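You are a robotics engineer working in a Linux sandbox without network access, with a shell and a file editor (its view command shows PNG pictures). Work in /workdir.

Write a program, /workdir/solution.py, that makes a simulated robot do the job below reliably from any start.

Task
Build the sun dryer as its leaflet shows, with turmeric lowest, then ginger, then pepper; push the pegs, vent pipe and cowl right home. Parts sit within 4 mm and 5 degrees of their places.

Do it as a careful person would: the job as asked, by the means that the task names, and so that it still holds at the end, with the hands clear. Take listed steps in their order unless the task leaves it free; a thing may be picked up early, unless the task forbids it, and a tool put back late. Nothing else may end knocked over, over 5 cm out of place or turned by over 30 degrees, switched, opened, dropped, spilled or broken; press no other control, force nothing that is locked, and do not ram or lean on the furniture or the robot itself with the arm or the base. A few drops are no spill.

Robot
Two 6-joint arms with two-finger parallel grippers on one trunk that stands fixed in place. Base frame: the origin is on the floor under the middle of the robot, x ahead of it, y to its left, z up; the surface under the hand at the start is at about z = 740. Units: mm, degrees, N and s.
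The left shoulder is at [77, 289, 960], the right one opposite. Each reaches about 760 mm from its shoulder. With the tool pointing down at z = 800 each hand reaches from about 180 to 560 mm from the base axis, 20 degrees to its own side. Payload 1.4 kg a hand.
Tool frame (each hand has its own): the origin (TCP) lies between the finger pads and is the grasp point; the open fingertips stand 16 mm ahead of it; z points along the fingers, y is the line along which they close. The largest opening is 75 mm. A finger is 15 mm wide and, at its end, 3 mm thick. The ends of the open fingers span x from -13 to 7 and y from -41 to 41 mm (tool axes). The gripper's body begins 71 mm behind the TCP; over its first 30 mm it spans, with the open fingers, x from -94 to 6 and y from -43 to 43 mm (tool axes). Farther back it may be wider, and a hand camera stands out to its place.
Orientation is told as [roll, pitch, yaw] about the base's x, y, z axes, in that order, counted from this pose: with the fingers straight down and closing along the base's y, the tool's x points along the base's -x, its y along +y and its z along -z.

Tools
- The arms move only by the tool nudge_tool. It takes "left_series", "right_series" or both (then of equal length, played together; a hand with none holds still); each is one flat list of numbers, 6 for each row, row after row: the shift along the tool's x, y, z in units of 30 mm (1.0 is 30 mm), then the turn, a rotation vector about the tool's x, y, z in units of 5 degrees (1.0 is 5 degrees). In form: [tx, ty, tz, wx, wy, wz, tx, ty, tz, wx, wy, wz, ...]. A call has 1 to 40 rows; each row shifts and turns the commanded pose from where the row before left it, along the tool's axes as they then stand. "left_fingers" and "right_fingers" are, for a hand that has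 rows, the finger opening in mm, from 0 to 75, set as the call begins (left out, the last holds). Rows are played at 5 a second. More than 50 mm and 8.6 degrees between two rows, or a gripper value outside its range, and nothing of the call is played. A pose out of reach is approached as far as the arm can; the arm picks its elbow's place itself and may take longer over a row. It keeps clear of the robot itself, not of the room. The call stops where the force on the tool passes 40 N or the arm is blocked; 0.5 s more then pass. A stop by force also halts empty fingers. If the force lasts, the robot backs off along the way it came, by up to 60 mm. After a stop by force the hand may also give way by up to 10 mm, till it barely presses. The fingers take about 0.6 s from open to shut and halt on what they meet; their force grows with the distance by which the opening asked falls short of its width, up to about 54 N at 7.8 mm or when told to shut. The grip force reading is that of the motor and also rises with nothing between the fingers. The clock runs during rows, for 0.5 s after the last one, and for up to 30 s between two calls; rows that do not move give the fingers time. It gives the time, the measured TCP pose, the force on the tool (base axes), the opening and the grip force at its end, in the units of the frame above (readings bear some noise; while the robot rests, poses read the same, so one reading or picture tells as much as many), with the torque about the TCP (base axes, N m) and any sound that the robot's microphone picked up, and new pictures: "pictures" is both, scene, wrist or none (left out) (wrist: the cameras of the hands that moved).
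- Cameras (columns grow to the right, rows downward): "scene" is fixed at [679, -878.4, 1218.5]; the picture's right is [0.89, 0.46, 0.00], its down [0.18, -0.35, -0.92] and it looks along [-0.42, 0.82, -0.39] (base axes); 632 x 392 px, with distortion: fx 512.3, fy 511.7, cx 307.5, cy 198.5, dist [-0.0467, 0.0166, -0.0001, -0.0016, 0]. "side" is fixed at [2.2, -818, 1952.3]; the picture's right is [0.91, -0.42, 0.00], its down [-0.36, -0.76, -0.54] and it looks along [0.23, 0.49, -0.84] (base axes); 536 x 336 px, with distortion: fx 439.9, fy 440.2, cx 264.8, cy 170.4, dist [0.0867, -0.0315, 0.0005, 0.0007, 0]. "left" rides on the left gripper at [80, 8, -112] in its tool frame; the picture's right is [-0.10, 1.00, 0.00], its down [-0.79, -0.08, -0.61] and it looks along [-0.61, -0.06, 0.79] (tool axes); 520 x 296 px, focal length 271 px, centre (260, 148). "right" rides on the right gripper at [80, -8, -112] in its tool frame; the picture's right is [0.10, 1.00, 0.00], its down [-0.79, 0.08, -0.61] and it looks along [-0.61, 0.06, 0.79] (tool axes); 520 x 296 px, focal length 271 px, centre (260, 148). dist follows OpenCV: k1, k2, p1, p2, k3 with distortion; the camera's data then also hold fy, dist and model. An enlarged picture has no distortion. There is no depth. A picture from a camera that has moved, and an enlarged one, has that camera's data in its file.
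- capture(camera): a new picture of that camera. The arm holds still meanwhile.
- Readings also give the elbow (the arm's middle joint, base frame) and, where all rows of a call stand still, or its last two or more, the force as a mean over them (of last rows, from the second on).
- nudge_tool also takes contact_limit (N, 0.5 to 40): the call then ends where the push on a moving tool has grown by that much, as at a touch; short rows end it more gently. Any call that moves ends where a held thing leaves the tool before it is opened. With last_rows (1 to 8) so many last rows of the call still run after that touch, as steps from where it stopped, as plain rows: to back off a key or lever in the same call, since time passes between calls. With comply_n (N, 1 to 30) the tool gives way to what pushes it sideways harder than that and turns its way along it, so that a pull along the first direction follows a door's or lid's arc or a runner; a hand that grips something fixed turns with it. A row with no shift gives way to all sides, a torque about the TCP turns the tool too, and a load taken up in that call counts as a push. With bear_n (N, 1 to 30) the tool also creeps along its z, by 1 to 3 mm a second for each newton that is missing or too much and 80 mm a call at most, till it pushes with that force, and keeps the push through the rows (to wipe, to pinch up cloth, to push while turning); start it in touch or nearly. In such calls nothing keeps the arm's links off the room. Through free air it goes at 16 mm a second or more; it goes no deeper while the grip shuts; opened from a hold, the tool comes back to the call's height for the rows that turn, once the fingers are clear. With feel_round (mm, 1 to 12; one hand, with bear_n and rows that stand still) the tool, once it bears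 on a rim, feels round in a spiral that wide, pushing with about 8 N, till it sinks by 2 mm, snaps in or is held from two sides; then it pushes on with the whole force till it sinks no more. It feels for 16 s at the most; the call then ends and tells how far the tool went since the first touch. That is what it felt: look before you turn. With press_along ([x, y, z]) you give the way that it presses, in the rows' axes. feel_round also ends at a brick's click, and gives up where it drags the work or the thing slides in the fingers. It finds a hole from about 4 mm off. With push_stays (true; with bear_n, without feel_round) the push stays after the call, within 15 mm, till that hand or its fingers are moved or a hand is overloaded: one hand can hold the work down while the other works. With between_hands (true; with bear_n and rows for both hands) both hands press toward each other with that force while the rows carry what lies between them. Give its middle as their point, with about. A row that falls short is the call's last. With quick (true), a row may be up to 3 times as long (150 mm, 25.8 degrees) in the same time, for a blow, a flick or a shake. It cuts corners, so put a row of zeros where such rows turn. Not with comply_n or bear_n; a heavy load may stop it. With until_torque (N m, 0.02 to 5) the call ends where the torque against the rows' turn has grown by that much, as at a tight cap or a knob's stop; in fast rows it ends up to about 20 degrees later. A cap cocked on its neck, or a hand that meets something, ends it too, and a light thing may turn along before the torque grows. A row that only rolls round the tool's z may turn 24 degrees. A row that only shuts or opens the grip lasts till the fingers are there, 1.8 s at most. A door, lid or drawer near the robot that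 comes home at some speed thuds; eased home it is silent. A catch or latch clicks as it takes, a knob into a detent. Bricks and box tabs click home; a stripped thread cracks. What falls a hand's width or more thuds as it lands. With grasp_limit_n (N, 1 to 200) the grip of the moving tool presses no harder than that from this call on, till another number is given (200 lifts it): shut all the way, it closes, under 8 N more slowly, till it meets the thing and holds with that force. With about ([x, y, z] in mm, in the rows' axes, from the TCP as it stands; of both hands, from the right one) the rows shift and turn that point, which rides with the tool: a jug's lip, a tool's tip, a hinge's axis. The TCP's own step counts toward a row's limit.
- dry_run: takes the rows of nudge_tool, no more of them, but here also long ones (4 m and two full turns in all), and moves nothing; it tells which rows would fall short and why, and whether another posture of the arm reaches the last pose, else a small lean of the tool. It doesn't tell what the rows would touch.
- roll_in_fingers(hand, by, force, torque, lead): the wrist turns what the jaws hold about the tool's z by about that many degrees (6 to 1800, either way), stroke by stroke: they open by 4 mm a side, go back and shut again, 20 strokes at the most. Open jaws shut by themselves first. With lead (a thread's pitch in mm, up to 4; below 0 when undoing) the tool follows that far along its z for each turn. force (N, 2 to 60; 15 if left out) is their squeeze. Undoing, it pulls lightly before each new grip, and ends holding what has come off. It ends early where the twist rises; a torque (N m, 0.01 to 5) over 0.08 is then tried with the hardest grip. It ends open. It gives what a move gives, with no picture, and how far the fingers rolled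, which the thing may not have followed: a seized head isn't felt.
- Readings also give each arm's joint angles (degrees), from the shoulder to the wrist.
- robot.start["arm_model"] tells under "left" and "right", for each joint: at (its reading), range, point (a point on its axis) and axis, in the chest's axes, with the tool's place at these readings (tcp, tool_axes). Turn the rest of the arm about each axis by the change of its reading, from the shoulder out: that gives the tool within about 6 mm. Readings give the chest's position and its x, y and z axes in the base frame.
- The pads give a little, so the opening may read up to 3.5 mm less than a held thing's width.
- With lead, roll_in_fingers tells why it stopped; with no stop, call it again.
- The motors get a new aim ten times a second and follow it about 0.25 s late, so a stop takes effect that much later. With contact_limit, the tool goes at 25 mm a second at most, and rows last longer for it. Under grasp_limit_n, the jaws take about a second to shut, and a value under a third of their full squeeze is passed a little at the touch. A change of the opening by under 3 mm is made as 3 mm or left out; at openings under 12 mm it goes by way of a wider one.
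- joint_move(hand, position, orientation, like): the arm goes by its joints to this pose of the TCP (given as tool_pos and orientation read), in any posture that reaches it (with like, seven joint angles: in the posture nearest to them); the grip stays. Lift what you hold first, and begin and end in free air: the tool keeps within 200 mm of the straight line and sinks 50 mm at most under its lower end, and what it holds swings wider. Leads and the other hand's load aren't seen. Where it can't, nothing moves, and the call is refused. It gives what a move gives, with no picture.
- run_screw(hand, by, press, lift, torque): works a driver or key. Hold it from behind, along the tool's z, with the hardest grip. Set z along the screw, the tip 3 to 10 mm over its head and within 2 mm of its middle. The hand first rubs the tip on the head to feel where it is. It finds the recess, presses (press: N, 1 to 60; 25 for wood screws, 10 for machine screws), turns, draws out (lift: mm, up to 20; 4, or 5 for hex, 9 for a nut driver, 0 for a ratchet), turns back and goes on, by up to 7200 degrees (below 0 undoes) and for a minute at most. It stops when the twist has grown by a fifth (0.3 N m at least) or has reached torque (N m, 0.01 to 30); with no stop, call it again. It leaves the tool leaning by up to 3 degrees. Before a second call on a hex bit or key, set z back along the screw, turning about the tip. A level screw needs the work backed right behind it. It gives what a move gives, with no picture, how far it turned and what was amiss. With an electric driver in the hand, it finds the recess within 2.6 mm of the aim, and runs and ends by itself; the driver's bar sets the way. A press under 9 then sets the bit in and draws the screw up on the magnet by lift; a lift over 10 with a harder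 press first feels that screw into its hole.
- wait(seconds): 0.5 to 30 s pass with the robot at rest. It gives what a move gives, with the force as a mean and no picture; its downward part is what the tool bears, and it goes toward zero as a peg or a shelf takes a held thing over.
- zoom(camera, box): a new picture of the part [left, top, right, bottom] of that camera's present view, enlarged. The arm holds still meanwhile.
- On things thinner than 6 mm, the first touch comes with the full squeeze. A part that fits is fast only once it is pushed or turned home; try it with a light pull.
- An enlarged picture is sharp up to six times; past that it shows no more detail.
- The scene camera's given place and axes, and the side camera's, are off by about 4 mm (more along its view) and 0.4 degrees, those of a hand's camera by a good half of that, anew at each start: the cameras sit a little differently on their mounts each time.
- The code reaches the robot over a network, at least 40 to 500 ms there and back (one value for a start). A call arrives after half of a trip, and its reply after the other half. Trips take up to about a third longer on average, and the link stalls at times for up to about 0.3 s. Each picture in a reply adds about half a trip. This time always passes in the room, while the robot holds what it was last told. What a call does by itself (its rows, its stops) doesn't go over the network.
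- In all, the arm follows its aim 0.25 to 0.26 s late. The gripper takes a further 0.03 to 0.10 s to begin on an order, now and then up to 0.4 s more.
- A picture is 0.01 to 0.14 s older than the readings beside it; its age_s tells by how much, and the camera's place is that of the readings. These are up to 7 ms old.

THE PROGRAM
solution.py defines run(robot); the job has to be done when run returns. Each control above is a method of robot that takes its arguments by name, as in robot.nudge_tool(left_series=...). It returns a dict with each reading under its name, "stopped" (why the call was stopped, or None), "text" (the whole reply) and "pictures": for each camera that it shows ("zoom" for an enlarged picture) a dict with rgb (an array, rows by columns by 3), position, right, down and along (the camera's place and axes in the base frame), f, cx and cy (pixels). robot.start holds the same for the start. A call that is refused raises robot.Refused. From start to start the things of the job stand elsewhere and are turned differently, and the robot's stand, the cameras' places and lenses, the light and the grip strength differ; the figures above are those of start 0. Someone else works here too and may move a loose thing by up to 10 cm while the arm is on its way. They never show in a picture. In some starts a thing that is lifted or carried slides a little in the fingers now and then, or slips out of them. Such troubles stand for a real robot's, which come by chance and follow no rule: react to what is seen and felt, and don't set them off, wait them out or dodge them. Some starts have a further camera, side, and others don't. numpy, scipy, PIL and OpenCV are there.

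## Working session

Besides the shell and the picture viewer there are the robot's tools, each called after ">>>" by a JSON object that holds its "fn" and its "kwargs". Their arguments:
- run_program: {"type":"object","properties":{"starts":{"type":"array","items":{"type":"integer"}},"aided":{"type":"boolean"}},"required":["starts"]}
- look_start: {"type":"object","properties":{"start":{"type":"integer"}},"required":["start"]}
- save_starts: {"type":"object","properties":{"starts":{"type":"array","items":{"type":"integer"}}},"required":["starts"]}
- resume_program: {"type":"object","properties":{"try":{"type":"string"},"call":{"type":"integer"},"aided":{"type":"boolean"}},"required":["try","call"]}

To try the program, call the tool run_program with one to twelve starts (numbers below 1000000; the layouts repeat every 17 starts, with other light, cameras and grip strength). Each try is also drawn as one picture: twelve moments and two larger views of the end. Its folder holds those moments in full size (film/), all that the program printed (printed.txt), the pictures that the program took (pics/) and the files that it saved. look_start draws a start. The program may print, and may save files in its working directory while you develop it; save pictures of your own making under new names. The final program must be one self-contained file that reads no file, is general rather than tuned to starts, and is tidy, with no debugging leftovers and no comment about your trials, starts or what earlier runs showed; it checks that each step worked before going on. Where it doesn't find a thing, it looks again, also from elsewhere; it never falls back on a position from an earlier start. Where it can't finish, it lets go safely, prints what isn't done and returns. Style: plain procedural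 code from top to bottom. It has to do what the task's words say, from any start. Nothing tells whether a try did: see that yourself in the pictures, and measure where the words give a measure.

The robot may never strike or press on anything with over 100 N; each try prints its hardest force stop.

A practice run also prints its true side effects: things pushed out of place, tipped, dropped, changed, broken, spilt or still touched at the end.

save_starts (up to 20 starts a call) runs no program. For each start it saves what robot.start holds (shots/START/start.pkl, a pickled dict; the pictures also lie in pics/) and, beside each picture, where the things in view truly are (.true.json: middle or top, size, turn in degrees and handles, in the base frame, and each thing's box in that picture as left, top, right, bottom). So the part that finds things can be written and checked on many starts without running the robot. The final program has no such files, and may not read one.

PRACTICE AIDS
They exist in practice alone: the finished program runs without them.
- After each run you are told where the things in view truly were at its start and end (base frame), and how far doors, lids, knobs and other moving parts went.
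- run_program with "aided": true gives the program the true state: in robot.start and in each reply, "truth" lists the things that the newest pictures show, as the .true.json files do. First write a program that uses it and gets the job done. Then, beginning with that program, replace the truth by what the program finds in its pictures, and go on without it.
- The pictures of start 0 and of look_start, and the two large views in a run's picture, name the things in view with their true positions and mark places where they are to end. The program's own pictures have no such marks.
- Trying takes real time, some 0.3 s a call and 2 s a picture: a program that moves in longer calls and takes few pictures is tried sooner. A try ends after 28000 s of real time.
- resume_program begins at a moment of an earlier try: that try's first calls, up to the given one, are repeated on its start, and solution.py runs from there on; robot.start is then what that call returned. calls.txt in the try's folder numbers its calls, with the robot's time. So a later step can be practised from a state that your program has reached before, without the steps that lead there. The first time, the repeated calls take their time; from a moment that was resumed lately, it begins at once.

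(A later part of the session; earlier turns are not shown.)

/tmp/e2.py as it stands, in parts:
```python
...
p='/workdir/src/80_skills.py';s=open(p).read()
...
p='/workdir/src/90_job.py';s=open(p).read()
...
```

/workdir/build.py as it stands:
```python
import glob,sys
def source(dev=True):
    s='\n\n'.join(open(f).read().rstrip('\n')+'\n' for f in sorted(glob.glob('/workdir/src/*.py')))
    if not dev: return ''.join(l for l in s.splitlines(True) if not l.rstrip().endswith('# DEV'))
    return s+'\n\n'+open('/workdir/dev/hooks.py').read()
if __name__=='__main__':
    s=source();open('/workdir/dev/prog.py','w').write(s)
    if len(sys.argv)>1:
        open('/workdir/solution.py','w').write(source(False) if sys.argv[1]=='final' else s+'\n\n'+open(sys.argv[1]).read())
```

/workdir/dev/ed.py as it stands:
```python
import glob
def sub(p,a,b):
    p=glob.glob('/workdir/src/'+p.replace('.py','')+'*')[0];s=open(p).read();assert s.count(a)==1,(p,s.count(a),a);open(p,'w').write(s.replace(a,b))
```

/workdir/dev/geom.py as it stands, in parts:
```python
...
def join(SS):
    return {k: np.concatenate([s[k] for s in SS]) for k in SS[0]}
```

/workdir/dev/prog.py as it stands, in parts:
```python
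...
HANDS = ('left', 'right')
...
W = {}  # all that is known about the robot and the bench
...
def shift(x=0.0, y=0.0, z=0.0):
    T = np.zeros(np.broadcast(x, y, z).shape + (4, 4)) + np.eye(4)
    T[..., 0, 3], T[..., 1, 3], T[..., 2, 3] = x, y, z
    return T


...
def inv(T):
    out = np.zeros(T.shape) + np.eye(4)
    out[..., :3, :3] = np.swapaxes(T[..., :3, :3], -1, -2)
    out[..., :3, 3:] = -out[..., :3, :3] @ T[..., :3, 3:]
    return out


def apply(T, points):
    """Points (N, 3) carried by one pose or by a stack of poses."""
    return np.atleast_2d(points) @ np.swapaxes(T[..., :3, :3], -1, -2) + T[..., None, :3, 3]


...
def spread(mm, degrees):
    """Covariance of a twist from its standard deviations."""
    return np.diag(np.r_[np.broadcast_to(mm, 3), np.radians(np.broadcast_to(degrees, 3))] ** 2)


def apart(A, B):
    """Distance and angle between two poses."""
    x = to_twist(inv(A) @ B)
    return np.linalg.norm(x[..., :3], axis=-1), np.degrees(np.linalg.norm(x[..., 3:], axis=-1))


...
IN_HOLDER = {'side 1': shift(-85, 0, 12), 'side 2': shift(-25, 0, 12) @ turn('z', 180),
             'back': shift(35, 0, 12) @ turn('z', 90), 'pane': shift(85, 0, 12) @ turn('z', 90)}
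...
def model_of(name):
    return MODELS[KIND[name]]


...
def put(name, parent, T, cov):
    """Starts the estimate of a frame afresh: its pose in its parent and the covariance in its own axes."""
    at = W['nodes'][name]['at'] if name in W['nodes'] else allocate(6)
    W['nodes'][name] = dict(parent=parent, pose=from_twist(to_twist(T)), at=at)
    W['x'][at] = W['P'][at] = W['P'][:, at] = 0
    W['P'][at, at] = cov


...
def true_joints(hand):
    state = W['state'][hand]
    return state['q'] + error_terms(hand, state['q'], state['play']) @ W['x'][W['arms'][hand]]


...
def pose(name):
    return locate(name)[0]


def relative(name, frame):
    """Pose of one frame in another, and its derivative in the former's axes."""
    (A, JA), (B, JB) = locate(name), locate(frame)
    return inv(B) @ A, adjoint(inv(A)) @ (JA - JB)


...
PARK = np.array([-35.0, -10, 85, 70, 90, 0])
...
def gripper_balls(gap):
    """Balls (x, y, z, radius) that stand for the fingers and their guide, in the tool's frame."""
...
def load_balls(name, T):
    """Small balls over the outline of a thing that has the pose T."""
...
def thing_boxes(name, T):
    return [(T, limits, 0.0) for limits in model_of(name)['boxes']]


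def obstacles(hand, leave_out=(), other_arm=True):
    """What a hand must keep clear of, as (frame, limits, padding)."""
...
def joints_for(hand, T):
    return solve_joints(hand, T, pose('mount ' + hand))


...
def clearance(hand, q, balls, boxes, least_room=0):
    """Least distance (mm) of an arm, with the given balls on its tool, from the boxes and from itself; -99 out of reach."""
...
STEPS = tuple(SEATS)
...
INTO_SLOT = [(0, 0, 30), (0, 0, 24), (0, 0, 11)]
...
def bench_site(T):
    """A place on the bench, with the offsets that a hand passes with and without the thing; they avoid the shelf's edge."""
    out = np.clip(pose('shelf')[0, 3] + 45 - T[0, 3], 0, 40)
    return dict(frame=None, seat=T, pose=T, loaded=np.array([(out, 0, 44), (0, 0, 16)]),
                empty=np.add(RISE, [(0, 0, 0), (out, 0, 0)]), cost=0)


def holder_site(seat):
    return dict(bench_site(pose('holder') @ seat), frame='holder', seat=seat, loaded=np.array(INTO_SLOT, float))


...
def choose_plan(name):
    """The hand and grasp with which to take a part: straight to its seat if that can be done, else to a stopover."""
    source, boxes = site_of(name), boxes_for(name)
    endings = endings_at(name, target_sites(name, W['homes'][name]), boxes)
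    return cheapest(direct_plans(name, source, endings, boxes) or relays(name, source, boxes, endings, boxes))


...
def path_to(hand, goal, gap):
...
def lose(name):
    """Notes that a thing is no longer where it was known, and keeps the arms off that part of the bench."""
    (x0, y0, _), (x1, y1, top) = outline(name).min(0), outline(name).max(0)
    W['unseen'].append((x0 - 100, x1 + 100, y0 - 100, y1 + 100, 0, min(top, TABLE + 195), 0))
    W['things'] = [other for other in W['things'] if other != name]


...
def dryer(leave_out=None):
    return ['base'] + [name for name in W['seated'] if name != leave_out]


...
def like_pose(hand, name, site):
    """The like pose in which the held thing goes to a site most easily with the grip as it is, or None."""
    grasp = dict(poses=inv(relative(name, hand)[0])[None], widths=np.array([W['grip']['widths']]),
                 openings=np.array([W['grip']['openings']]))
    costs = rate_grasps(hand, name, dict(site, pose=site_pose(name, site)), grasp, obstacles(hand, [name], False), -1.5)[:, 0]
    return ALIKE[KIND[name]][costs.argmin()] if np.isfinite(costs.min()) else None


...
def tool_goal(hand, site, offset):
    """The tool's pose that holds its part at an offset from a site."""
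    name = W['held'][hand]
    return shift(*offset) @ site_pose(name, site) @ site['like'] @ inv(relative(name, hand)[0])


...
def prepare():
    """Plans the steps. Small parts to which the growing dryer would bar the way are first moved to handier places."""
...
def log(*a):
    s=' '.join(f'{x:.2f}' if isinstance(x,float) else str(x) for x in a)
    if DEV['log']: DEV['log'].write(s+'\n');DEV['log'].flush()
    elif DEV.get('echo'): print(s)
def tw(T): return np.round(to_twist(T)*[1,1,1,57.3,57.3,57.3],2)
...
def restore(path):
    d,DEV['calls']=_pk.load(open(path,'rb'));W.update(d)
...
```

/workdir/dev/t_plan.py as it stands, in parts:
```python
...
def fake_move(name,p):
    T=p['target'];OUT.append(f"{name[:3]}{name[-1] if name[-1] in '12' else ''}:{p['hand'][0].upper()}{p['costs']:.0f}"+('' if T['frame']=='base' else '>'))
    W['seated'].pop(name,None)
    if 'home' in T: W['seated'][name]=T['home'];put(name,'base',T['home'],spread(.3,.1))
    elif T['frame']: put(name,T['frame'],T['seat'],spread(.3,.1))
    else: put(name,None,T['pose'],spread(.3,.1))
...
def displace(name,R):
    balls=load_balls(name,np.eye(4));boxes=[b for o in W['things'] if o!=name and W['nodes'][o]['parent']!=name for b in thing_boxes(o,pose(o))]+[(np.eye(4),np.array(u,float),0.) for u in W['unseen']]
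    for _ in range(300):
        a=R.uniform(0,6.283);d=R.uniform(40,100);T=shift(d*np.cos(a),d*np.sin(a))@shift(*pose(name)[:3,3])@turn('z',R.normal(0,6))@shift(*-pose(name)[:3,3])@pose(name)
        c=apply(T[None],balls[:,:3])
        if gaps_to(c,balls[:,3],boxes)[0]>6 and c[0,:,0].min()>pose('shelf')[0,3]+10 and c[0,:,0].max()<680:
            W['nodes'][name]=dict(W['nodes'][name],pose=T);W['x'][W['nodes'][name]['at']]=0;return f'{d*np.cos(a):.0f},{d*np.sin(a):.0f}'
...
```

View /tmp/m_003_start0.png

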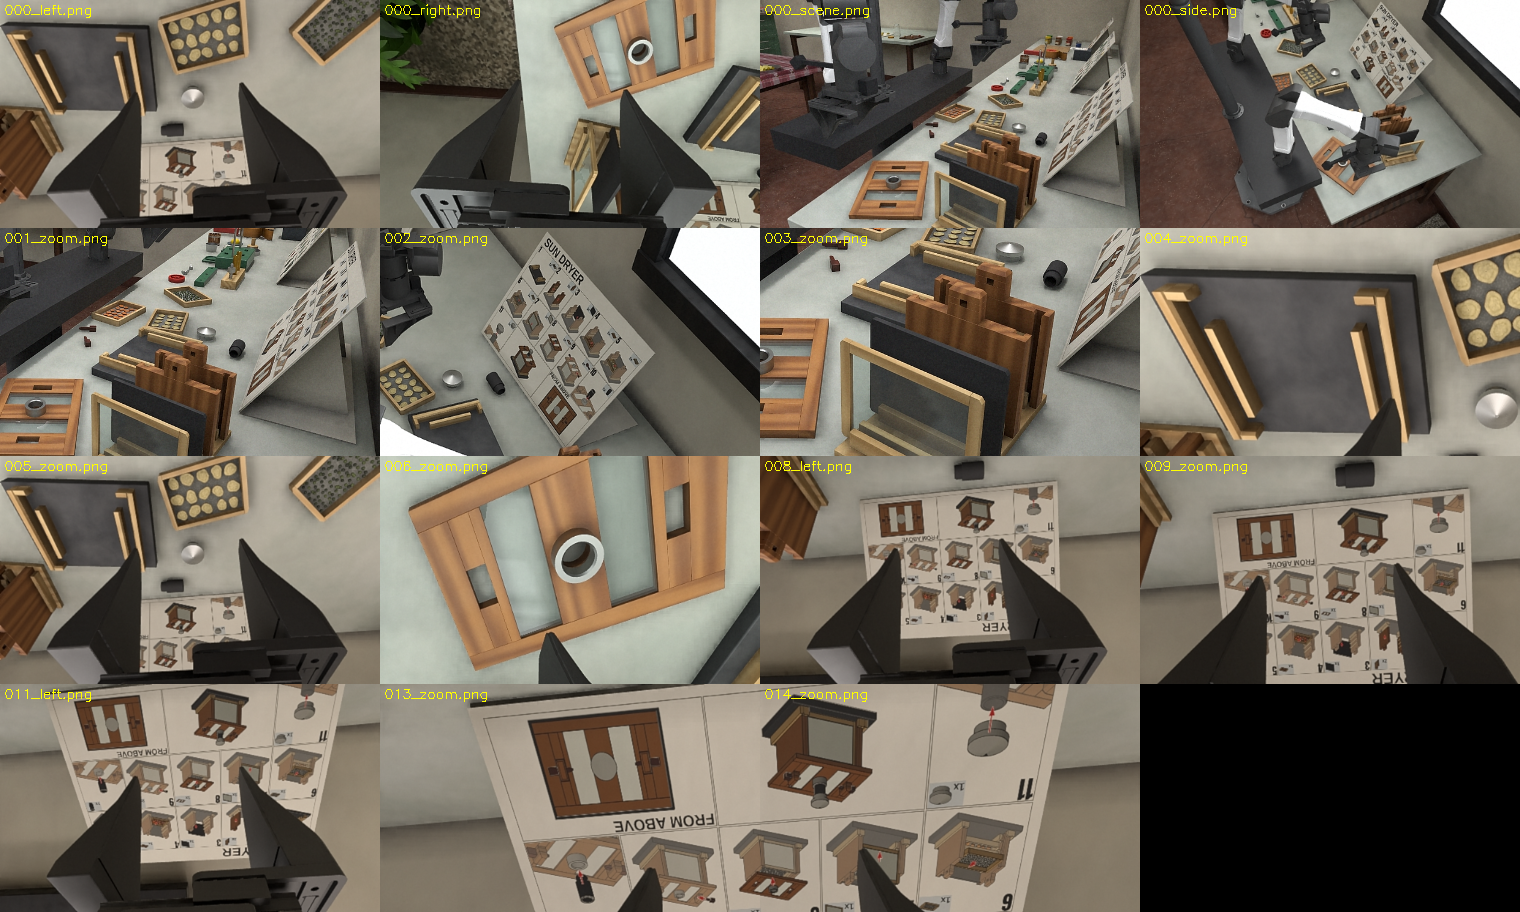

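```bash
cd /workdir && L=runs/054_start318/log.txt; a=$(grep -n "PLAN pepper" $L | head -1 | cut -d: -f1); sed -n "$a,1830p" $L | grep -v "snap \| zoom \| capture \|  fit \|  leg\|  miss\|  lead" | cut -c1-170 | head -60
```

```text
PLAN pepper left 30.35 base [ 42.    45.7   24.39   0.   150.01  -0.  ]
== checkpoint pepper call 425 cpu 47 wall 814
  [426] 733s nudge_tool left n3 0.0mm pos[451.0, 9.9, 860.1] F[3.38, -3.05, -0.17] gap15.0 g0.0 left_fingers=14.6
  [427] 738s nudge_tool left n20 352.5mm pos[279.6, 280.0, 824.6] F[1.6, 0.3, -0.4] gap15.0 g0.0 
  place pepper [0.94 0.97] (np.float64(0.14182516010571783), np.float64(0.1159549138789322))
    truth pepper in base [-311.45  305.78    9.66] est [-313.81  305.64    9.49] yaw 131.00 est -49.10 tilt 0 [740.0, 758.0] [141.0, 98.0, 18.0]
  [432] 742s nudge_tool left n5 12.2mm pos[288.2, 271.0, 828.4] F[-2.9, 0.1, 0.4] gap15.0 g0.0 
  [433] 745s nudge_tool left n11 53.3mm pos[286.5, 271.5, 775.6] F[0.1, 0.7, 1.5] gap15.0 g0.1 
  [434] 747s nudge_tool left n1 3.4mm pos[288.2, 270.5, 775.9] F[-0.9, 0.1, 1.4] gap15.0 g0.1 
  place pepper [0.98 0.94] (np.float64(0.08000838617170695), np.float64(0.09472855179405078))
  [437] 750s nudge_tool left n4 18.6mm pos[285.8, 271.5, 758.4] F[-0.2, 1.0, 2.1] gap15.0 g0.1 contact_limit=14
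  [438] 751s nudge_tool left n1 1.6mm pos[286.0, 271.1, 757.9] F[-1.7, 0.6, 2.8] gap15.0 g0.2 
  [439] 752s nudge_tool left n1 2.1mm pos[286.6, 271.9, 757.7] F[-3.5, -0.6, 5.0] gap15.1 g0.7 
  before grip [-0.44  0.57  0.06 -0.42 -0.24  0.21]
  [440] 753s nudge_tool left n3 0.0mm pos[287.6, 271.8, 758.2] F[-1.04, -0.52, 1.7] gap6.0 g59.7 grasp_limit_n=200 left_fingers=0.0
  [441] 755s nudge_tool left n3 16.8mm pos[290.5, 272.4, 775.5] F[0.9, -1.0, -2.5] gap6.0 g60.2 
  [442] 757s nudge_tool left n5 27.1mm pos[289.2, 270.6, 800.7] F[-0.3, 0.6, -6.2] gap6.1 g59.7 
  grip pepper [0.95 0.81] slid [-0.43 -0.23  0.15 -1.3  -1.18  0.58]
  [445] 760s nudge_tool left n4 11.1mm pos[292.9, 271.1, 803.1] F[-3.3, 0.0, -3.7] gap6.2 g59.8 
  [446] 763s nudge_tool left n10 43.7mm pos[337.3, 270.2, 824.0] F[1.1, 0.8, -0.9] gap6.0 g59.7 
  [447] 764s nudge_tool left n2 5.4mm pos[342.0, 270.7, 826.1] F[1.8, 0.4, -0.9] gap6.0 g60.1 
  [448] 768s nudge_tool left n17 314.7mm pos[524.6, 46.4, 902.9] F[2.5, -1.0, 1.0] gap6.0 g60.1 
  [449] 770s nudge_tool left n2 3.2mm pos[525.6, 47.2, 903.6] F[4.3, -2.5, 0.3] gap6.0 g60.2 
  grip pepper [0.9  0.91] slid [ 0.48 -0.13 -0.42 -0.56 -5.02  0.15]
  doubt 0.64 helper False
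SETBACK pepper with this grip, the place for the pepper is out of reach 
  [452] 776s nudge_tool left n19 347.1mm pos[290.3, 271.1, 905.2] F[2.5, 0.3, 0.3] gap6.0 g59.8 
  [453] 779s nudge_tool left n8 36.9mm pos[288.6, 270.5, 871.3] F[1.1, -0.2, 4.3] gap6.0 g60.4 
  [454] 780s nudge_tool left n2 3.7mm pos[288.5, 269.7, 871.5] F[2.8, 0.6, 3.1] gap6.0 g59.8 
  [455] 783s nudge_tool left n9 37.8mm pos[286.1, 270.9, 836.3] F[1.9, 0.6, 7.3] gap6.5 g60.6 
  [456] 784s nudge_tool left n2 3.4mm pos[286.6, 271.1, 837.1] F[0.0, 0.9, 3.2] gap6.4 g59.5 
  [457] 786s nudge_tool left n4 10.3mm pos[284.8, 272.1, 828.9] F[0.7, 3.9, 7.2] gap6.6 g59.6 
  [458] 787s nudge_tool left n2 3.4mm pos[285.1, 271.2, 830.2] F[0.5, 0.9, 5.6] gap6.5 g59.6 
  grip pepper [0.89 0.84] slid [-3.44  0.75  1.62  4.26 16.22 -3.09]
  doubt 0.96 helper False
  SETBACK aside with this grip, the place for the pepper is out of reach
  [461] 793s nudge_tool left n13 138.0mm pos[307.8, 234.8, 957.8] F[-1.7, 0.3, -2.4] gap5.9 g60.3 
  [462] 796s nudge_tool left n14 76.3mm pos[245.7, 262.6, 937.8] F[1.9, 0.6, -0.5] gap5.9 g59.9 
  [463] 798s nudge_tool left n2 3.3mm pos[244.0, 262.1, 937.5] F[-0.5, 2.3, -1.8] gap5.9 g59.7 
  [464] 802s nudge_tool left n19 149.9mm pos[224.6, 358.9, 833.2] F[1.1, 0.3, 1.4] gap5.9 g60.2 
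  grip pepper [0.97 0.85] slid [-2.75  0.72  1.41  0.64 16.32 -0.12]
  doubt 0.98 helper False
  [467] 806s nudge_tool left n7 26.2mm pos[224.0, 361.5, 808.5] F[-0.3, 0.1, 0.6] gap5.9 g60.7 
  grip pepper [0.88 0.83] slid [-2.79  0.54  1.17  0.55 16.27  0.06]
  doubt 0.97 helper False
    truth pepper in base [-280.82  365.99   53.59] est [-283.47  366.12   54.62] yaw -88.00 est 92.40 tilt 0 [784.0, 803.0] [141.0, 98.0, 18.0]
== checkpoint hover pepper call 471 cpu 50 wall 883
  [472] 811s nudge_tool left n5 29.2mm pos[222.6, 362.3, 777.7] F[-0.3, -1.0, 1.3] gap5.9 g59.8 
  [473] 812s nudge_tool left n4 14.5mm pos[223.7, 362.7, 763.5] F[-1.6, 0.6, 6.6] gap5.9 g60.4 contact_limit=16
  at [0.  0.  0.8] lag -0.56 [ 0.46 -1.42  0.31  0.3   0.01  0.25]
  grip pepper [0.95 0.81] slid [-2.86  0.5   1.15  0.46 16.25  0.07]
  doubt 0.95 helper False
  [476] 815s nudge_tool left n1 2.8mm pos[221.9, 363.4, 764.9] F[0.5, -1.2, -2.2] gap5.9 g60.0 
  [477] 816s nudge_tool left n1 3.0mm pos[222.8, 362.3, 763.6] F[-1.2, 0.5, 0.9] gap5.9 g59.8 
  held misfit 0.89 0.36
  [478] 817s nudge_tool left n3 0.0mm pos[223.2, 361.5, 762.9] F[0.3, 0.58, 0.38] gap14.9 g0.1 left_fingers=14.6
  [479] 819s nudge_tool left n3 19.1mm pos[223.9, 362.0, 782.8] F[-1.1, -0.2, -2.0] gap14.9 g0.0 
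  [480] 820s nudge_tool left n3 22.1mm pos[223.2, 361.1, 804.4] F[-0.3, 0.0, -1.7] gap14.9 g0.0 
  result pepper [0.98 0.98] (np.float64(0.7874478542730119), np.float64(0.06059094720090865))
    truth pepper in base [-280.94  365.97    9.6 ] est [-284.01  366.77    9.8 ] yaw -88.00 est 92.30 tilt 0 [740.0, 758.0] [141.0, 98.0, 18.0]
```

```bash
cd /workdir && L=runs/054_start322/log.txt; grep -n "PLAN\|place pepper\|truth pepper\|still pepper\|ODD\|SETBACK\|result pepper" $L | cut -c1-170 | sed -n 1,50p; sed -n 2236,2244p $L | cut -c1-150; sed -n 2422,2430p $L | cut -c1-150
```

```text
365:PLAN peg 1 right 30.37 None [  -8.      0.     14.33   -0.   -170.01   -0.  ]
497:PLAN peg 2 right 64.39 None [  -9.     -7.35   20.19 -116.41 -116.41  -20.53]
640:PLAN pipe right 25.32 None [   6.89    0.     39.79   -0.   -130.01   -0.  ]
818:PLAN side 1 right 24.96 None [  -0.     -4.24  126.24 -100.85  100.85   41.77]
978:PLAN side 1 left 7.19 base [  0.     3.86 126.6  104.1  104.1  -37.89]
1139:PLAN side 2 right 23.93 None [  0.     4.6  125.86  97.53  97.53 -45.48]
1309:PLAN side 2 left 9.31 base [ -0.    -5.44 124.54 -87.26  87.26  55.59]
1465:PLAN back right 11.12 base [ -4.01   0.   102.46   0.   138.01  -0.  ]
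1679:PLAN turmeric left 26.92 None [ 12.    45.7   26.     0.   180.01  -0.  ]
1817:PLAN turmeric left 12.34 base [-36.   -45.7   26.     0.   180.01   0.  ]
1996:PLAN ginger left 13.48 base [-25.25 -45.7   25.93   0.   174.01   0.  ]
2168:PLAN pepper left 12.39 base [ -1.25 -45.7   25.93   0.   174.01   0.  ]
2196:  ODD pipe [0.52]
2216:  place pepper [0.89 0.93] (np.float64(0.40500733792014765), np.float64(0.14175386344038948))
2217:    truth pepper in base [-423.6   113.46    7.93] est [-424.13  114.43    7.87] yaw 175.00 est -4.70 tilt 0 [740.0, 758.0] [141.0, 98.0, 18.0]
2243:  place pepper [0.09 0.64] (np.float64(49.64469395008659), np.float64(0.4341351287209338))
2244:SETBACK pepper the pepper was not where it had been seen 
2362:   still pepper 4 0.61
2394:PLAN pepper left 12.54 base [ -2.49 -45.7   25.74   0.   168.01   0.  ]
2429:  place pepper [0.95 0.92] (np.float64(14.54154102769081), np.float64(0.1315519828653956))
2430:SETBACK pepper the pepper was not where it had been seen 
2551:   still pepper 4 0.88
2583:PLAN pepper left 12.74 base [-13.25 -45.7   25.93   0.   174.01   0.  ]
2615:  place pepper [0.97 0.93] (np.float64(0.7041015562133001), np.float64(0.10636117625030506))
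2616:    truth pepper in base [-470.86   78.4     7.93] est [-470.98   79.01    8.56] yaw 176.00 est -4.50 tilt 0 [740.0, 758.0] [141.0, 98.0, 18.0]
2626:  place pepper [0.9  0.87] (np.float64(0.1728655482251238), np.float64(0.09136959094982765))
2682:    truth pepper in base [  -0.9  -132.27  122.97] est [  -1.33 -132.77  124.67] yaw 94.00 est -86.30 tilt 1 [853.0, 873.0] [141.0, 98.0, 18.0]
2749:  result pepper [0.87 0.96] (np.float64(0.723069490481237), np.float64(0.1387696757555703))
2750:    truth pepper in base [  0.75   0.06 123.  ] est [  0.5   -0.01 123.49] yaw 94.00 est -86.20 tilt 0 [854.0, 872.0] [141.0, 98.0, 18.0]
2752:PLAN pane right 26.50 base [ 12.8   -0.   127.     0.   120.01  -0.  ]
2925:PLAN roof right 13.85 base [ -3.66   2.11  33.06  40.28 150.32  -8.93]
3083:PLAN peg 1 right 17.11 base [ -11.     -0.     14.46 -179.84    0.     -7.85]
3333:PLAN peg 2 left 29.70 base [ -12.98   -0.     14.11 -178.47    0.    -23.5 ]
3605:PLAN pipe left 10.01 base [   6.36   -0.     46.36   -0.   -135.01   -0.  ]
3804:PLAN cowl left 6.56 base [ -3.64   3.64  23.13  54.26 131.01 -19.75]
      fit scene f3032 pepper m0.10 n482 w0.8 d1.0mm 0.1deg
      fit scene f3032 pepper m0.10 n482 w0.8 d1.0mm 0.1deg
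      fit left f412 pepper m0.09 n278 w1.8 d0.2mm 0.1deg
      fit left f412 pepper m0.09 n283 w26.3 d11.7mm 4.7deg
      fit scene f3032 pepper m0.64 n400 w13.5 d49.9mm 0.4deg
      fit scene f3032 pepper m0.60 n424 w13.5 d46.4mm 0.4deg
      fit left f412 pepper m0.10 n237 w26.3 d3.9mm 4.6deg
  place pepper [0.09 0.64] (np.float64(49.64469395008659), np.float64(0.4341351287209338))
SETBACK pepper the pepper was not where it had been seen 
    snap 597b
      fit left f508 pepper m0.73 n301 w2.3 d1.0mm 0.1deg
      fit scene f3050 pepper m0.70 n467 w0.8 d0.1mm 0.1deg
      fit scene f3050 pepper m0.70 n468 w1.1 d0.6mm 0.2deg
      fit left f508 pepper m0.71 n296 w1.8 d1.0mm 0.1deg
      fit left f508 pepper m0.95 n281 w25.9 d13.9mm 0.1deg
      fit scene f3050 pepper m0.92 n429 w0.9 d1.1mm 0.2deg
  place pepper [0.95 0.92] (np.float64(14.54154102769081), np.float64(0.1315519828653956))
SETBACK pepper the pepper was not where it had been seen 
```

```bash
cd /workdir/dev && python3 - <<'E'
from ed import sub
sub('60_plan','''            beyond = np.maximum(beyond - (half - limits[6] * np.array([1, 1, 0])).astype(np.float32), 0)
            across = np.maximum(np.hypot(beyond[..., 0], beyond[..., 1]) - limits[6], 0)
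            least = np.minimum(least, (np.hypot(across, beyond[..., 2]) - radii[near]).min(1) - padding)
''','''            beyond -= (half - limits[6] * np.array([1, 1, 0])).astype(np.float32)
            across = past_corner(beyond[..., 0], beyond[..., 1]) - limits[6]
            least = np.minimum(least, (past_corner(across, beyond[..., 2]) - radii[near]).min(1) - padding)
''')
sub('60_plan','''def gaps_to(centres, radii, boxes):
    """For each set of balls (N, K, 3), the least distance to the boxes, up to 40 mm."""''','''def past_corner(a, b):
    """Distance from a rectangle, negative inside it, for points that lie a and b beyond two of its sides."""
    return np.where((a > 0) & (b > 0), np.sqrt(a * a + b * b), np.maximum(a, b))


def gaps_to(centres, radii, boxes):
    """For each set of balls (N, K, 3), the least distance to the boxes, up to 40 mm; negative where they overlap."""''')
sub('65_sites','''def bench_site(T):''','''def bench_site(name, T):''')
sub('65_sites','''    out = np.clip(pose('shelf')[0, 3] + 45 - T[0, 3], 0, 40)
''','''    nearest = min(apply(T, model_of(name)['corners'])[:, 0].min(), T[0, 3] - 23)
    out = np.clip(pose('shelf')[0, 3] + 22 - nearest, 0, 45)
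''')
sub('65_sites','''def holder_site(seat):
    return dict(bench_site(pose('holder') @ seat), frame='holder', seat=seat, loaded=np.array(INTO_SLOT, float))
''','''def holder_site(name):
    seat = IN_HOLDER[name]
    return dict(bench_site(name, pose('holder') @ seat), frame='holder', seat=seat, loaded=np.array(INTO_SLOT, float))
''')
sub('65_sites',"dict(holder_site(IN_HOLDER[name]), pose=pose(name))","dict(holder_site(name), pose=pose(name))")
sub('65_sites',"return bench_site(pose(name))","return bench_site(name, pose(name))")
sub('65_sites',"([holder_site(IN_HOLDER[name])] if","([holder_site(name)] if")
sub('65_sites',"return [holder_site(IN_HOLDER[name])] +","return [holder_site(name)] +")
sub('65_sites',"dict(bench_site(place), cost","dict(bench_site(name, place), cost")
E
cd /workdir; python3 dev/lint.py; grep -n "bench_site\|holder_site" src/* dev/*.py | grep -v "^dev/prog" | cut -c1-120; python3 - <<'E'
import glob,re,numpy as np
for d in sorted(glob.glob('/workdir/runs/05[134]_*')):
    last=None;out=[]
    for i,l in enumerate(open(d+'/log.txt')):
        if l.startswith('PLAN'): last=np.zeros(6)
        m=re.match(r'  grip (.*?) \[.*slid \[(.*)\]',l)
        if m and last is not None:
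            v=np.array(m.group(2).split(),float);dv=v-last;last=v
            if np.abs(dv[:3]).max()>2 or np.abs(dv[3:]).max()>3: out.append(f'{i+1} {m.group(1)} {np.round(dv).astype(int).tolist()}')
    if out: print(d[-12:],'; '.join(out))
E
cat dev/t_plan.py
```

```text
unused top ['run']
2351 lines; longest 138
src/65_sites.py:22:def bench_site(name, T):
src/65_sites.py:30:def holder_site(name):
src/65_sites.py:32:    return dict(bench_site(name, pose('holder') @ seat), frame='holder', seat=seat, loaded=np.array(I
src/65_sites.py:48:        return dict(holder_site(name), pose=pose(name))
src/65_sites.py:49:    return bench_site(name, pose(name))
src/65_sites.py:61:    return sites + ([holder_site(name)] if name in IN_HOLDER else [])
src/65_sites.py:71:        return [holder_site(name)] + [seat_site(name, SEATS[panel]) for panel in PANELS if not is_tak
src/65_sites.py:80:    return [dict(bench_site(name, place), cost=(40 - gap) / 2) for place, gap in zip(T, gaps) if gap 
dev/run1.py:18:        source=bench_site(pose(name));targets=[seat_site(name,s) for s in free_seats(name,front)]
dev/t_flat2.py:11:    source=holder_site(IN_HOLDER[name])
051_start272 2196 pipe [-3, -1, 2, 0, -1, 0]; 2222 pipe [3, 1, -1, 0, 1, 0]
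051_start300 883 back [2, 0, 1, 0, -2, 0]; 1535 pane [21, 1, 13, 0, 0, 0]
051_start301 1125 back [2, 0, 1, 0, 1, 0]; 1564 pepper [6, 0, 1, 1, -25, -1]; 1580 pepper [-5, 1, -2, 5, 23, -2]; 1600 pepper [-4, 0, 4, -3, 37, 1]; 2799 pipe [1, 0, 2, 0, -3, 0]; 2851 pipe [-1, -1, 5, 0, -1, 0]; 2882 pipe [0, 1, -4, 0, 0, 0]
051_start302 293 pipe [-3, 0, -2, 0, -1, 0]; 1233 back [-3, 0, 4, 0, 1, 0]; 1291 back [0, 0, -3, 0, 0, 0]; 1578 ginger [2, 1, 14, 0, 0, -1]
051_start303 291 pipe [0, 0, -2, 0, 1, 0]
051_start304 756 back [-2, 0, -1, 0, 0, 0]; 2379 peg 2 [2, 0, 0, 0, -7, 0]
051_start305 947 side 1 [19, 0, 13, 0, 0, 0]; 1843 back [2, 0, 2, 0, -5, 0]; 1859 back [2, 0, 1, 0, -2, 0]; 2196 turmeric [0, 0, 3, 0, -1, 0]; 2548 ginger [0, 0, 0, 3, 0, 0]
053_start306 1126 turmeric [-1, 0, -1, -2, 4, 0]
053_start307 496 pipe [-1, 0, 2, -1, -1, -1]; 677 side 1 [4, 0, 3, 0, -1, 0]; 1172 turmeric [-1, 0, -1, 0, 4, 0]
053_start309 814 side 2 [1, 0, 3, 0, 0, 0]; 2470 peg 2 [4, 0, -2, -2, 13, 2]; 2497 peg 2 [-7, 0, 1, 1, 0, -1]
053_start310 988 side 1 [22, 0, 22, 0, -10, 0]
053_start311 593 side 1 [-2, 0, 0, 0, 0, 0]; 715 side 1 [-3, 0, 0, 0, 0, 0]; 827 side 2 [3, 0, 11, 0, -3, 0]
053_start312 2612 pipe [-2, 0, -3, -1, 0, -1]; 2641 pipe [-2, 0, 3, 1, 0, 0]
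054_start315 958 turmeric [3, -1, 19, 0, 0, 0]; 2832 pipe [2, 0, -3, 0, 2, 0]; 2866 pipe [-2, 0, 4, 0, -2, 0]
054_start316 1114 turmeric [-10, -1, 41, -1, 2, -1]; 2832 peg 2 [-2, 0, 1, 1, 5, 0]; 3065 pipe [2, 0, -1, 0, 0, 0]
054_start317 1872 roof [1, 0, 4, 0, 0, 0]
054_start318 1724 pepper [1, 0, -1, 1, -4, 0]; 1751 pepper [-4, 1, 2, 5, 21, -3]; 1768 pepper [1, 0, 0, -4, 0, 3]; 2591 peg 1 [-3, 0, -2, 0, 0, 1]
054_start319 505 cowl [-3, 0, 0, 0, 0, 0]; 516 cowl [-4, 0, 2, 0, 0, 0]; 1169 back [3, 0, 2, 0, 0, 0]; 1236 back [0, 0, -4, 0, 0, 0]; 2833 peg 2 [2, 0, -3, 0, 0, 0]; 2859 peg 2 [-2, 0, 4, 0, 0, 0]
054_start320 351 pipe [1, 0, 15, 0, -17, 3]; 394 pipe [2, 1, 0, 0, -6, -2]; 1668 roof [3, 0, 4, 0, 0, 0]
054_start322 1066 side 1 [5, 0, 4, 0, -1, 0]; 1228 side 2 [4, 0, 3, -1, 0, 0]; 1551 back [3, 0, 4, 0, -1, 0]
# usage: t_plan.py moved-thing count runs...   simulates all planning with one thing displaced
from tools import *
import prog
def fake_move(name,p):
    T=p['target'];OUT.append(f"{name[:3]}{name[-1] if name[-1] in '12' else ''}:{p['hand'][0].upper()}{p['costs']:.0f}"+('' if T['frame']=='base' else '>'))
    W['seated'].pop(name,None)
    if 'home' in T: W['seated'][name]=T['home'];put(name,'base',T['home'],spread(.3,.1))
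    elif T['frame']: put(name,T['frame'],T['seat'],spread(.3,.1))
    else: put(name,None,T['pose'],spread(.3,.1))
prog.move=fake_move
def displace(name,R):
    balls=load_balls(name,np.eye(4));boxes=[b for o in W['things'] if o!=name and W['nodes'][o]['parent']!=name for b in thing_boxes(o,pose(o))]+[(np.eye(4),np.array(u,float),0.) for u in W['unseen']]
    for _ in range(300):
        a=R.uniform(0,6.283);d=R.uniform(40,100);T=shift(d*np.cos(a),d*np.sin(a))@shift(*pose(name)[:3,3])@turn('z',R.normal(0,6))@shift(*-pose(name)[:3,3])@pose(name)
        c=apply(T[None],balls[:,:3])
        if gaps_to(c,balls[:,3],boxes)[0]>6 and c[0,:,0].min()>pose('shelf')[0,3]+10 and c[0,:,0].max()<680:
            W['nodes'][name]=dict(W['nodes'][name],pose=T);W['x'][W['nodes'][name]['at']]=0;return f'{d*np.cos(a):.0f},{d*np.sin(a):.0f}'
def simulate():
    prepare();ok=True
    for n in STEPS:
        for k in range(4):
            if n in W['seated'] and apart(W['seated'][n],W['homes'][n])[0]<1: break
            try: fake_move(n,choose_plan(n))
            except Setback: OUT.append(n+':-----');ok=False;break
        W['seated'][n]=W['homes'][n];put(n,'base',W['homes'][n],spread(.3,.1))
    return ok
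if __name__=='__main__':
  for run in sys.argv[3:]:
    for k in range(int(sys.argv[2])):
        W.clear();restore(sorted(glob.glob(f'/workdir/runs/{run}/ck_*.pkl'))[0]);OUT=[];t=time.time()
        d=displace(sys.argv[1],np.random.default_rng(k+int(run.split('start')[1]))) if sys.argv[1]!='-' else '-'
        if d is None: print(run,'no room');break
        ok=simulate();print('ok  ' if ok else 'FAIL',run[9:],'L',int(run[9:])%17,d,pose('base')[:2,3].round(),' '.join(o for o in OUT if not ok and '---' in o or '>' in o),f'{time.time()-t:.0f}s',flush=True)
```

```bash
cd /workdir; f(){ sed -n "$2p" runs/$1/log.txt | grep -v "snap \| zoom \| capture \|  fit \|  leg\|  miss\|  lead" | cut -c1-150; echo; }; f 054_start320 325,351; f 053_start309 2440,2470; cat > dev/t_load.py <<'E'
from t_plan import *
import t_plan
def fake(name,p):
    for tag,site in (('src',p['source']),('tgt',p['target'])):
        way=np.vstack([site['loaded'],np.zeros(3)]);way=np.vstack([np.linspace(a,b,6) for a,b in zip(way,way[1:])])
        balls=load_balls(name,site['pose']);c=balls[None,:,:3]+way[:,None]
        skip={'base':dryer(),'holder':['holder'],None:[]}[site['frame']]
        for o in W['things']+['unseen']:
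            if o==name or o in skip: continue
            boxes=[(np.eye(4),np.array(u,float),0.) for u in W['unseen']] if o=='unseen' else thing_boxes(o,pose(o))
            g=gaps_to(c,balls[:,3],boxes).min()
            if g<8: t_plan.OUT.append(f'>{name}/{tag}/{o}:{g:.0f}')
    fake_move(name,p)
prog.move=fake;t_plan.fake_move0=fake_move
def simulate():
    prepare();ok=True
    for n in STEPS:
        for k in range(4):
            if n in W['seated'] and apart(W['seated'][n],W['homes'][n])[0]<1: break
            try: fake(n,choose_plan(n))
            except Setback: t_plan.OUT.append(n+':-----');ok=False;break
        W['seated'][n]=W['homes'][n];put(n,'base',W['homes'][n],spread(.3,.1))
    return ok
for run in sys.argv[3:]:
  for k in range(int(sys.argv[2])):
    W.clear();restore(sorted(glob.glob(f'/workdir/runs/{run}/ck_*.pkl'))[0]);t_plan.OUT=[];t=time.time()
    d=displace(sys.argv[1],np.random.default_rng(k+int(run.split('start')[1]))) if sys.argv[1]!='-' else '-'
    ok=simulate();print('ok  ' if ok else 'FAIL','L',int(run[9:])%17,d,' '.join(o for o in t_plan.OUT if '---' in o or '>' in o),f'{time.time()-t:.0f}s',flush=True)
E
python3 build.py; cd dev; (python3 t_load.py - 1 $(cd ../runs; ls -d 053*) > /tmp/a.txt 2>&1 & python3 t_load.py - 1 $(cd ../runs; ls -d 054*) > /tmp/b.txt 2>&1; wait); cat /tmp/a.txt /tmp/b.txt | cut -c1-250
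```

```text
  grip pipe [0.29 0.54] slid [-0.  0.  0.  0.  0.  0.]
  [59] 150s nudge_tool left n32 330.2mm pos[476.9, 395.2, 834.9] F[3.6, -0.5, -0.8] gap25.2 g55.3 
  [60] 152s nudge_tool left n2 4.7mm pos[475.3, 393.9, 832.7] F[2.1, 0.6, -0.2] gap25.2 g55.0 
  grip pipe [0.58 0.64] slid [  0.95  -0.11  15.26  -0.   -17.08   2.56]

  [622] 997s nudge_tool right n8 35.7mm pos[313.7, -259.2, 868.2] F[0.6, -0.2, -1.8] gap12.8 g53.8 
  [623] 1000s nudge_tool right n13 177.8mm pos[477.6, -251.1, 937.3] F[-3.6, -1.3, -1.4] gap12.8 g53.6 
  [624] 1004s nudge_tool right n13 177.2mm pos[591.5, -122.4, 989.2] F[-3.7, -3.5, 14.2] gap12.8 g54.6 
  [625] 1005s nudge_tool right n4 19.5mm pos[587.7, -123.4, 979.5] F[-7.5, -3.2, -6.7] gap12.6 g53.8 
  [626] 1007s nudge_tool right n6 21.0mm pos[588.1, -117.6, 970.2] F[5.8, 1.7, 0.8] gap12.6 g53.9 
  [627] 1008s nudge_tool right n3 8.0mm pos[592.7, -116.9, 979.2] F[-7.5, -2.3, -2.3] gap12.6 g54.1 
  grip peg 2 [0.87 0.41] slid [ 4.56  0.02 -1.74 -1.01 12.67  1.35]

ok   L 0 - peg1:L34> peg2:R30> >turmeric/src/shelf:7 13s
ok   L 1 - peg2:R34> pip:L19> peg2:R34> 11s
ok   L 2 - peg2:R30> 10s
ok   L 3 - sid1:R30> sid2:R18> 11s
ok   L 4 - peg1:R44> peg2:R30> pip:L20> tur:L32> 15s
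ok   L 5 - peg1:R34> 10s
ok   L 6 - peg2:L35> sid1:R28> sid2:R24> 14s
ok   L 7 - peg2:L29> sid1:R34> 11s
ok   L 8 - peg1:R34> sid1:R19> >roof/src/unseen:-1 11s
ok   L 9 - tur:L29> 10s
ok   L 10 - peg2:L65> sid1:R16> 10s
ok   L 11 - peg2:L37> pip:L29> 13s
ok   L 12 - peg1:R32> sid1:R33> sid2:R18> >turmeric/src/shelf:5 >pepper/src/shelf:5 13s
ok   L 13 - pip:R23> cow:L15> 11s
ok   L 14 - pip:L32> 11s
ok   L 15 - sid2:R16> 10s
ok   L 16 - peg1:L36> peg2:R64> pip:R22> sid1:R19> sid2:R21> tur:L27> 18s
```

```bash
cd /workdir/dev; python3 - <<'E'
from tools import *
for run in sorted(glob.glob('/workdir/runs/05[34]_*')):
    W.clear();restore(sorted(glob.glob(run+'/ck_*.pkl'))[0])
    print(run[-8:],'L',int(run[-3:])%17,[tuple(int(v) for v in (u[0],u[1],u[2],u[3],u[5])) for u in W['unseen'] if u[2]<380][:8], pose('shelf')[:3,3].round())
E
```

```text
start306 L 0 [(634, 793, -195, 135, 775), (682, 793, 168, 237, 775), (769, 793, -213, -192, 775), (778, 793, -147, -129, 775), (676, 796, -153, 81, 860), (685, 796, 183, 240, 860), (772, 796, -210, -189, 860)] [163.   2. 857.]
start307 L 1 [(700, 793, 183, 261, 775), (724, 796, 195, 264, 860)] [154.  -0. 857.]
start308 L 2 [(685, 793, 294, 387, 775), (709, 793, -57, 21, 775), (709, 796, 315, 387, 860), (718, 796, -54, 15, 860)] [160.  -2. 858.]
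start309 L 3 [(655, 793, -243, 102, 775), (685, 793, 117, 192, 775), (688, 796, 129, 195, 860), (694, 796, -240, 63, 860)] [162.  -2. 858.]
start310 L 4 [(613, 790, 9, 189, 775), (694, 778, -270, -180, 775), (637, 793, 33, 192, 860), (697, 778, -267, -192, 860)] [161.  -1. 858.]
start311 L 5 [(610, 787, -105, 342, 775), (712, 769, -135, -111, 775), (643, 790, -66, 345, 860), (721, 772, -132, -108, 860), (745, 775, -69, -45, 860)] [161.   1. 857.]
start312 L 6 [(727, 793, 156, 204, 775), (769, 793, -219, -189, 775), (730, 796, 171, 207, 860), (772, 796, -216, -192, 860)] [161.   3. 857.]
start313 L 7 [(676, 793, 117, 222, 775), (694, 796, 132, 225, 860)] [154.   2. 859.]
start314 L 8 [(328, 343, -483, -468, 775), (709, 793, 90, 144, 775), (724, 796, 96, 147, 860)] [162.   1. 858.]
start315 L 9 [(640, 754, -288, -39, 775), (655, 763, 72, 153, 775), (688, 745, -300, -273, 775), (658, 766, 84, 156, 860), (682, 757, -240, -84, 860), (691, 748, -297, -270, 860)] [155.  -2. 858.]
start316 L 10 [(745, 793, 261, 294, 775), (748, 796, 264, 297, 860)] [159.  -2. 858.]
start317 L 11 [(703, 793, 33, 108, 775), (757, 793, -351, -327, 775), (709, 796, 51, 111, 860), (760, 796, -348, -324, 860)] [162.  -1. 857.]
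start318 L 12 [(616, 793, 39, 201, 775), (760, 793, -249, -222, 775), (631, 796, 54, 204, 860), (763, 796, -246, -219, 860)] [164.  -3. 859.]
start319 L 13 [(682, 793, 111, 228, 775), (703, 796, 132, 231, 860)] [158.  -1. 857.]
start320 L 14 [(676, 790, -69, 162, 775), (724, 778, 354, 390, 775), (715, 793, -66, 123, 860), (730, 781, 360, 390, 860)] [158.  -1. 858.]
start321 L 15 [(655, 793, 273, 432, 775), (751, 793, 54, 90, 775), (769, 793, -12, 3, 775), (682, 796, 288, 435, 860), (772, 796, -9, 6, 860), (781, 796, 57, 72, 860)] [159.   1. 858.]
start322 L 16 [(655, 793, -96, 330, 775), (679, 793, -147, -102, 775), (676, 796, -93, 333, 860), (703, 796, -144, -99, 860)] [162.  -5. 858.]
```

```bash
cd /workdir/dev && python3 - <<'E'
from ed import sub
sub('60_plan','''the least distance to the boxes, up to 40 mm; negative where they overlap."""''','''the least distance to the boxes, from -60 (deep inside one) to 40 mm."""''')
sub('60_plan','''- radii[near]).min(1) - padding)
    return least
''','''- radii[near]).min(1) - padding)
    return np.maximum(least, -60)
''')
sub('90_job','if gaps.max() > -20:','if gaps.max() > -99:')
E
cd /workdir; python3 build.py; cat > dev/t_a.py <<'E'
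from tools import *
import prog
# every 'hover' checkpoint: can the hand with its load find a way to the source and to park, also with a lost-thing box round it
n=bad=0
for f in sorted(glob.glob('/workdir/runs/054_*/ck_*hover*.pkl'))[::2]:
    W.clear();restore(f);hand=[h for h in HANDS if W['held'][h]][0];name=W['held'][hand]
    site=dict(W['grip']['source']);r=[]
    if site['frame'] is None: site=bench_site(name,site['pose'])
    site['like']=like_pose(hand,name,site)
    if site['like'] is not None:
        r.append(path_to(hand,joints_for(hand,tool_goal(hand,site,site['loaded'][0])),0) is not None)
    else: r.append('nolike')
    T=pose(name);put(name,None,shift(z=-20)@T,np.eye(6));W['held'][hand]=None;lose(name)
    r.append(path_to(hand,PARK,0) is not None);n+=1
    if r!=[True,True]: print(f[14:],r);bad+=1
print(n,bad)
E
cd dev; timeout 550 python3 t_a.py
```

```text
054_start314/ck_0664_hoverpeg1.pkl ['nolike', True]
054_start315/ck_0367_hoverginger.pkl [False, True]
054_start318/ck_0471_hoverpepper.pkl ['nolike', True]
68 3
```

```bash
cd /workdir/dev; python3 - <<'E'
from tools import *
restore('/workdir/runs/054_start315/ck_0367_hoverginger.pkl');hand=[h for h in HANDS if W['held'][h]][0];name=W['held'][hand]
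site=bench_site(name,W['grip']['source']['pose']);site['like']=like_pose(hand,name,site);print(tw(site['like']),tw(site['pose']),site['loaded'])
for rise in (25,12,0):
    q=joints_for(hand,tool_goal(hand,site,site['loaded'][0]+(0,0,rise)))
    balls=np.vstack([gripper_balls(6),load_balls(name,relative(name,hand)[0])])
    print(q,true_joints(hand),clearance(hand,np.array([true_joints(hand),q]),balls,obstacles(hand,[name]),-20),[path_to(hand,q,0) is not None for _ in range(4)])
E
```

```text
[0. 0. 0. 0. 0. 0.] [367.24  65.56 739.88   0.02   0.01 -80.76] [[ 0.  0. 44.]
 [ 0.  0. 16.]]
[ 41.86  19.26 116.07  35.69  82.24 -38.2 ] [ 72.38  44.42  72.27  51.89  86.63 -13.63] [13.68 -4.76] [False, False, False, False]
[ 41.86  20.8  117.39  32.82  82.24 -38.2 ] [ 72.38  44.42  72.27  51.89  86.63 -13.63] [13.68 -4.76] [False, False, False, False]
[ 41.87  22.34 118.48  30.19  82.24 -38.2 ] [ 72.38  44.42  72.27  51.89  86.63 -13.63] [13.68 -4.76] [False, False, False, False]
```

```bash
cd /workdir/dev; python3 - <<'E'
from tools import *
restore('/workdir/runs/054_start315/ck_0367_hoverginger.pkl');hand=[h for h in HANDS if W['held'][h]][0];name=W['held'][hand]
site=bench_site(name,W['grip']['source']['pose']);site['like']=like_pose(hand,name,site)
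q=joints_for(hand,tool_goal(hand,site,site['loaded'][0]+(0,0,12)))
balls=np.vstack([gripper_balls(6),load_balls(name,relative(name,hand)[0])])
for b in obstacles(hand,[name]):
    c=clearance(hand,q[None],balls,[b],-20)[0]
    if c<10: print(c,b[0][:3,3],b[1])
print(W['unseen'],{n:pose(n)[:3,3].round() for n in W['things']})
E
```

```text
-4.763368606567383 [0. 0. 0.] [343. 403. -24.  -3.   0. 860.   0.]
[(np.float64(217.0), np.float64(286.0), np.float64(444.0), np.float64(516.0), 0, 775.0, 0), (np.float64(247.0), np.float64(265.0), np.float64(558.0), np.float64(579.0), 0, 775.0, 0), (np.float64(319.0), np.float64(364.0), np.float64(441.0), np.float64(633.0), 0, 775.0, 0), (np.float64(328.0), np.float64(418.0), np.float64(-30.0), np.float64(0.0), 0, 775.0, 0), (np.float64(409.0), np.float64(475.0), np.float64(462.0), np.float64(633.0), 0, 775.0, 0), (np.float64(631.0), np.float64(757.0), np.float64(81.0), np.float64(156.0), 0, 775.0, 0), (np.float64(640.0), np.float64(748.0), np.float64(-288.0), np.float64(-54.0), 0, 775.0, 0), (np.float64(685.0), np.float64(736.0), np.float64(-300.0), np.float64(-270.0), 0, 775.0, 0), (np.float64(235.0), np.float64(286.0), np.float64(447.0), np.float64(480.0), 0, 860.0, 0), (np.float64(322.0), np.float64(367.0), np.float64(444.0), np.float64(636.0), 0, 860.0, 0), (np.float64(343.0), np.float64(403.0), np.float64(-24.0), np.float64(-3.0), 0, 860.0, 0), (np.float64(412.0), np.float64(469.0), np.float64(465.0), np.float64(636.0), 0, 860.0, 0), (np.float64(658.0), np.float64(760.0), np.float64(90.0), np.float64(159.0), 0, 860.0, 0), (np.float64(682.0), np.float64(748.0), np.float64(-240.0), np.float64(-105.0), 0, 860.0, 0), (np.float64(688.0), np.float64(739.0), np.float64(-297.0), np.float64(-267.0), 0, 860.0, 0)] {'shelf': array([155.,  -2.,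 857.]), 'base': array([ 391., -152.,  740.]), 'holder': array([ 473., -430.,  740.]), 'side 1': array([ 395., -231.,  760.]), 'side 2': array([385., -72., 760.]), 'back': array([ 447., -146.,  761.]), 'pane': array([ 471., -515.,  752.]), 'roof': array([ 290., -452.,  740.]), 'ginger': array([ 258., -160.,  825.]), 'pepper': array([466., 318., 740.]), 'leaflet': array([601., -82., 740.]), 'pipe': array([509.,  61., 755.]), 'cowl': array([402., 192., 740.]), 'peg 1': array([ 260., -102.,  747.]), 'peg 2': array([ 251., -207.,  747.]), 'turmeric': array([ 390., -152.,  790.])}
```

```bash
cd /workdir/dev; python3 - <<'E'
from tools import *
for run in sorted(glob.glob('/workdir/runs/04[1-6]_*')+glob.glob('/workdir/runs/05[134]_*')):
    seen=set();out=[]
    for f in sorted(glob.glob(run+'/ck_*.pkl')):
        W.clear();restore(f);key=str(W['unseen'])
        if key in seen or 'base' not in W['nodes']: continue
        seen.add(key)
        for u in W['unseen']:
            if u[2]<330 and u[0]<590 and u[1]-u[0]<190:
                c=apply(inv(pose('base')),[((u[0]+u[1])/2,(u[2]+u[3])/2,740)])[0]
                out.append(f"s{len(W['seated'])}({c[0]:.0f},{c[1]:.0f} {u[1]-u[0]:.0f}x{u[3]-u[2]:.0f} {'T' if u[5]>800 else 'l'})")
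    print(run[14:],len(seen),' '.join(out)[:230]) if out or len(seen)>1 else 0
E
```

```text
041_start209 3 
041_start213 1 s0(134,13 15x15 l)
041_start217 2 
042_start210 2 
042_start211 2 s1(-48,-120 18x69 l) s1(-12,-170 30x45 l)
042_start215 10 s7(-249,67 111x36 l) s7(-328,34 27x15 l) s7(-244,70 99x27 T)
042_start216 4 s0(152,-214 93x105 l) s0(237,-304 45x24 l) s0(218,-181 48x30 l) s0(142,-213 69x84 T) s0(191,-209 21x18 T) s0(226,-306 18x15 T) s0(212,-187 15x15 T) s1(136,-118 102x78 l)
042_start218 4 
043_start227 2 
043_start228 3 
043_start229 2 
043_start233 3 s3(-83,105 33x21 l) s3(24,178 84x54 l) s3(221,177 186x462 l) s3(-88,106 18x15 T)
043_start235 2 
043_start236 2 
043_start237 2 
044_start111 2 s0(132,4 15x15 l) s3(136,1 75x24 l) s3(138,1 63x21 T)
044_start112 2 
044_start237 2 s0(195,-43 66x126 l)
045_start239 2 s4(-397,16 21x15 l) s4(-393,15 21x15 T)
045_start240 2 
045_start241 2 
045_start247 1 s0(135,5 21x15 l)
045_start271 2 
046_start245 2 
046_start247 3 s0(134,4 24x15 l) s9(133,2 42x18 l)
046_start272 10 s9(-16,-103 15x15 l) s9(7,-103 15x24 l) s9(29,-103 15x15 l) s9(13,-101 18x48 l) s9(14,-102 15x15 l) s9(25,-103 15x18 l) s9(-16,-102 15x15 l) s9(-1,-103 15x15 l) s9(17,-104 15x21 l) s9(44,-103 15x15 l) s9(-16,-102 15x15 l) s9(-0,-1
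051_start247 2 s0(134,8 30x15 l) s9(134,-2 39x18 l)
051_start300 2 
051_start301 2 
051_start302 3 
051_start303 2 
051_start304 3 
051_start305 4 
053_start306 3 
053_start309 2 
053_start310 7 
054_start314 2 s0(-247,-195 15x15 l)
054_start315 2 s3(138,9 90x30 l) s3(139,9 60x21 T)
054_start316 3 
054_start318 2 
054_start319 2 
054_start322 3 
```

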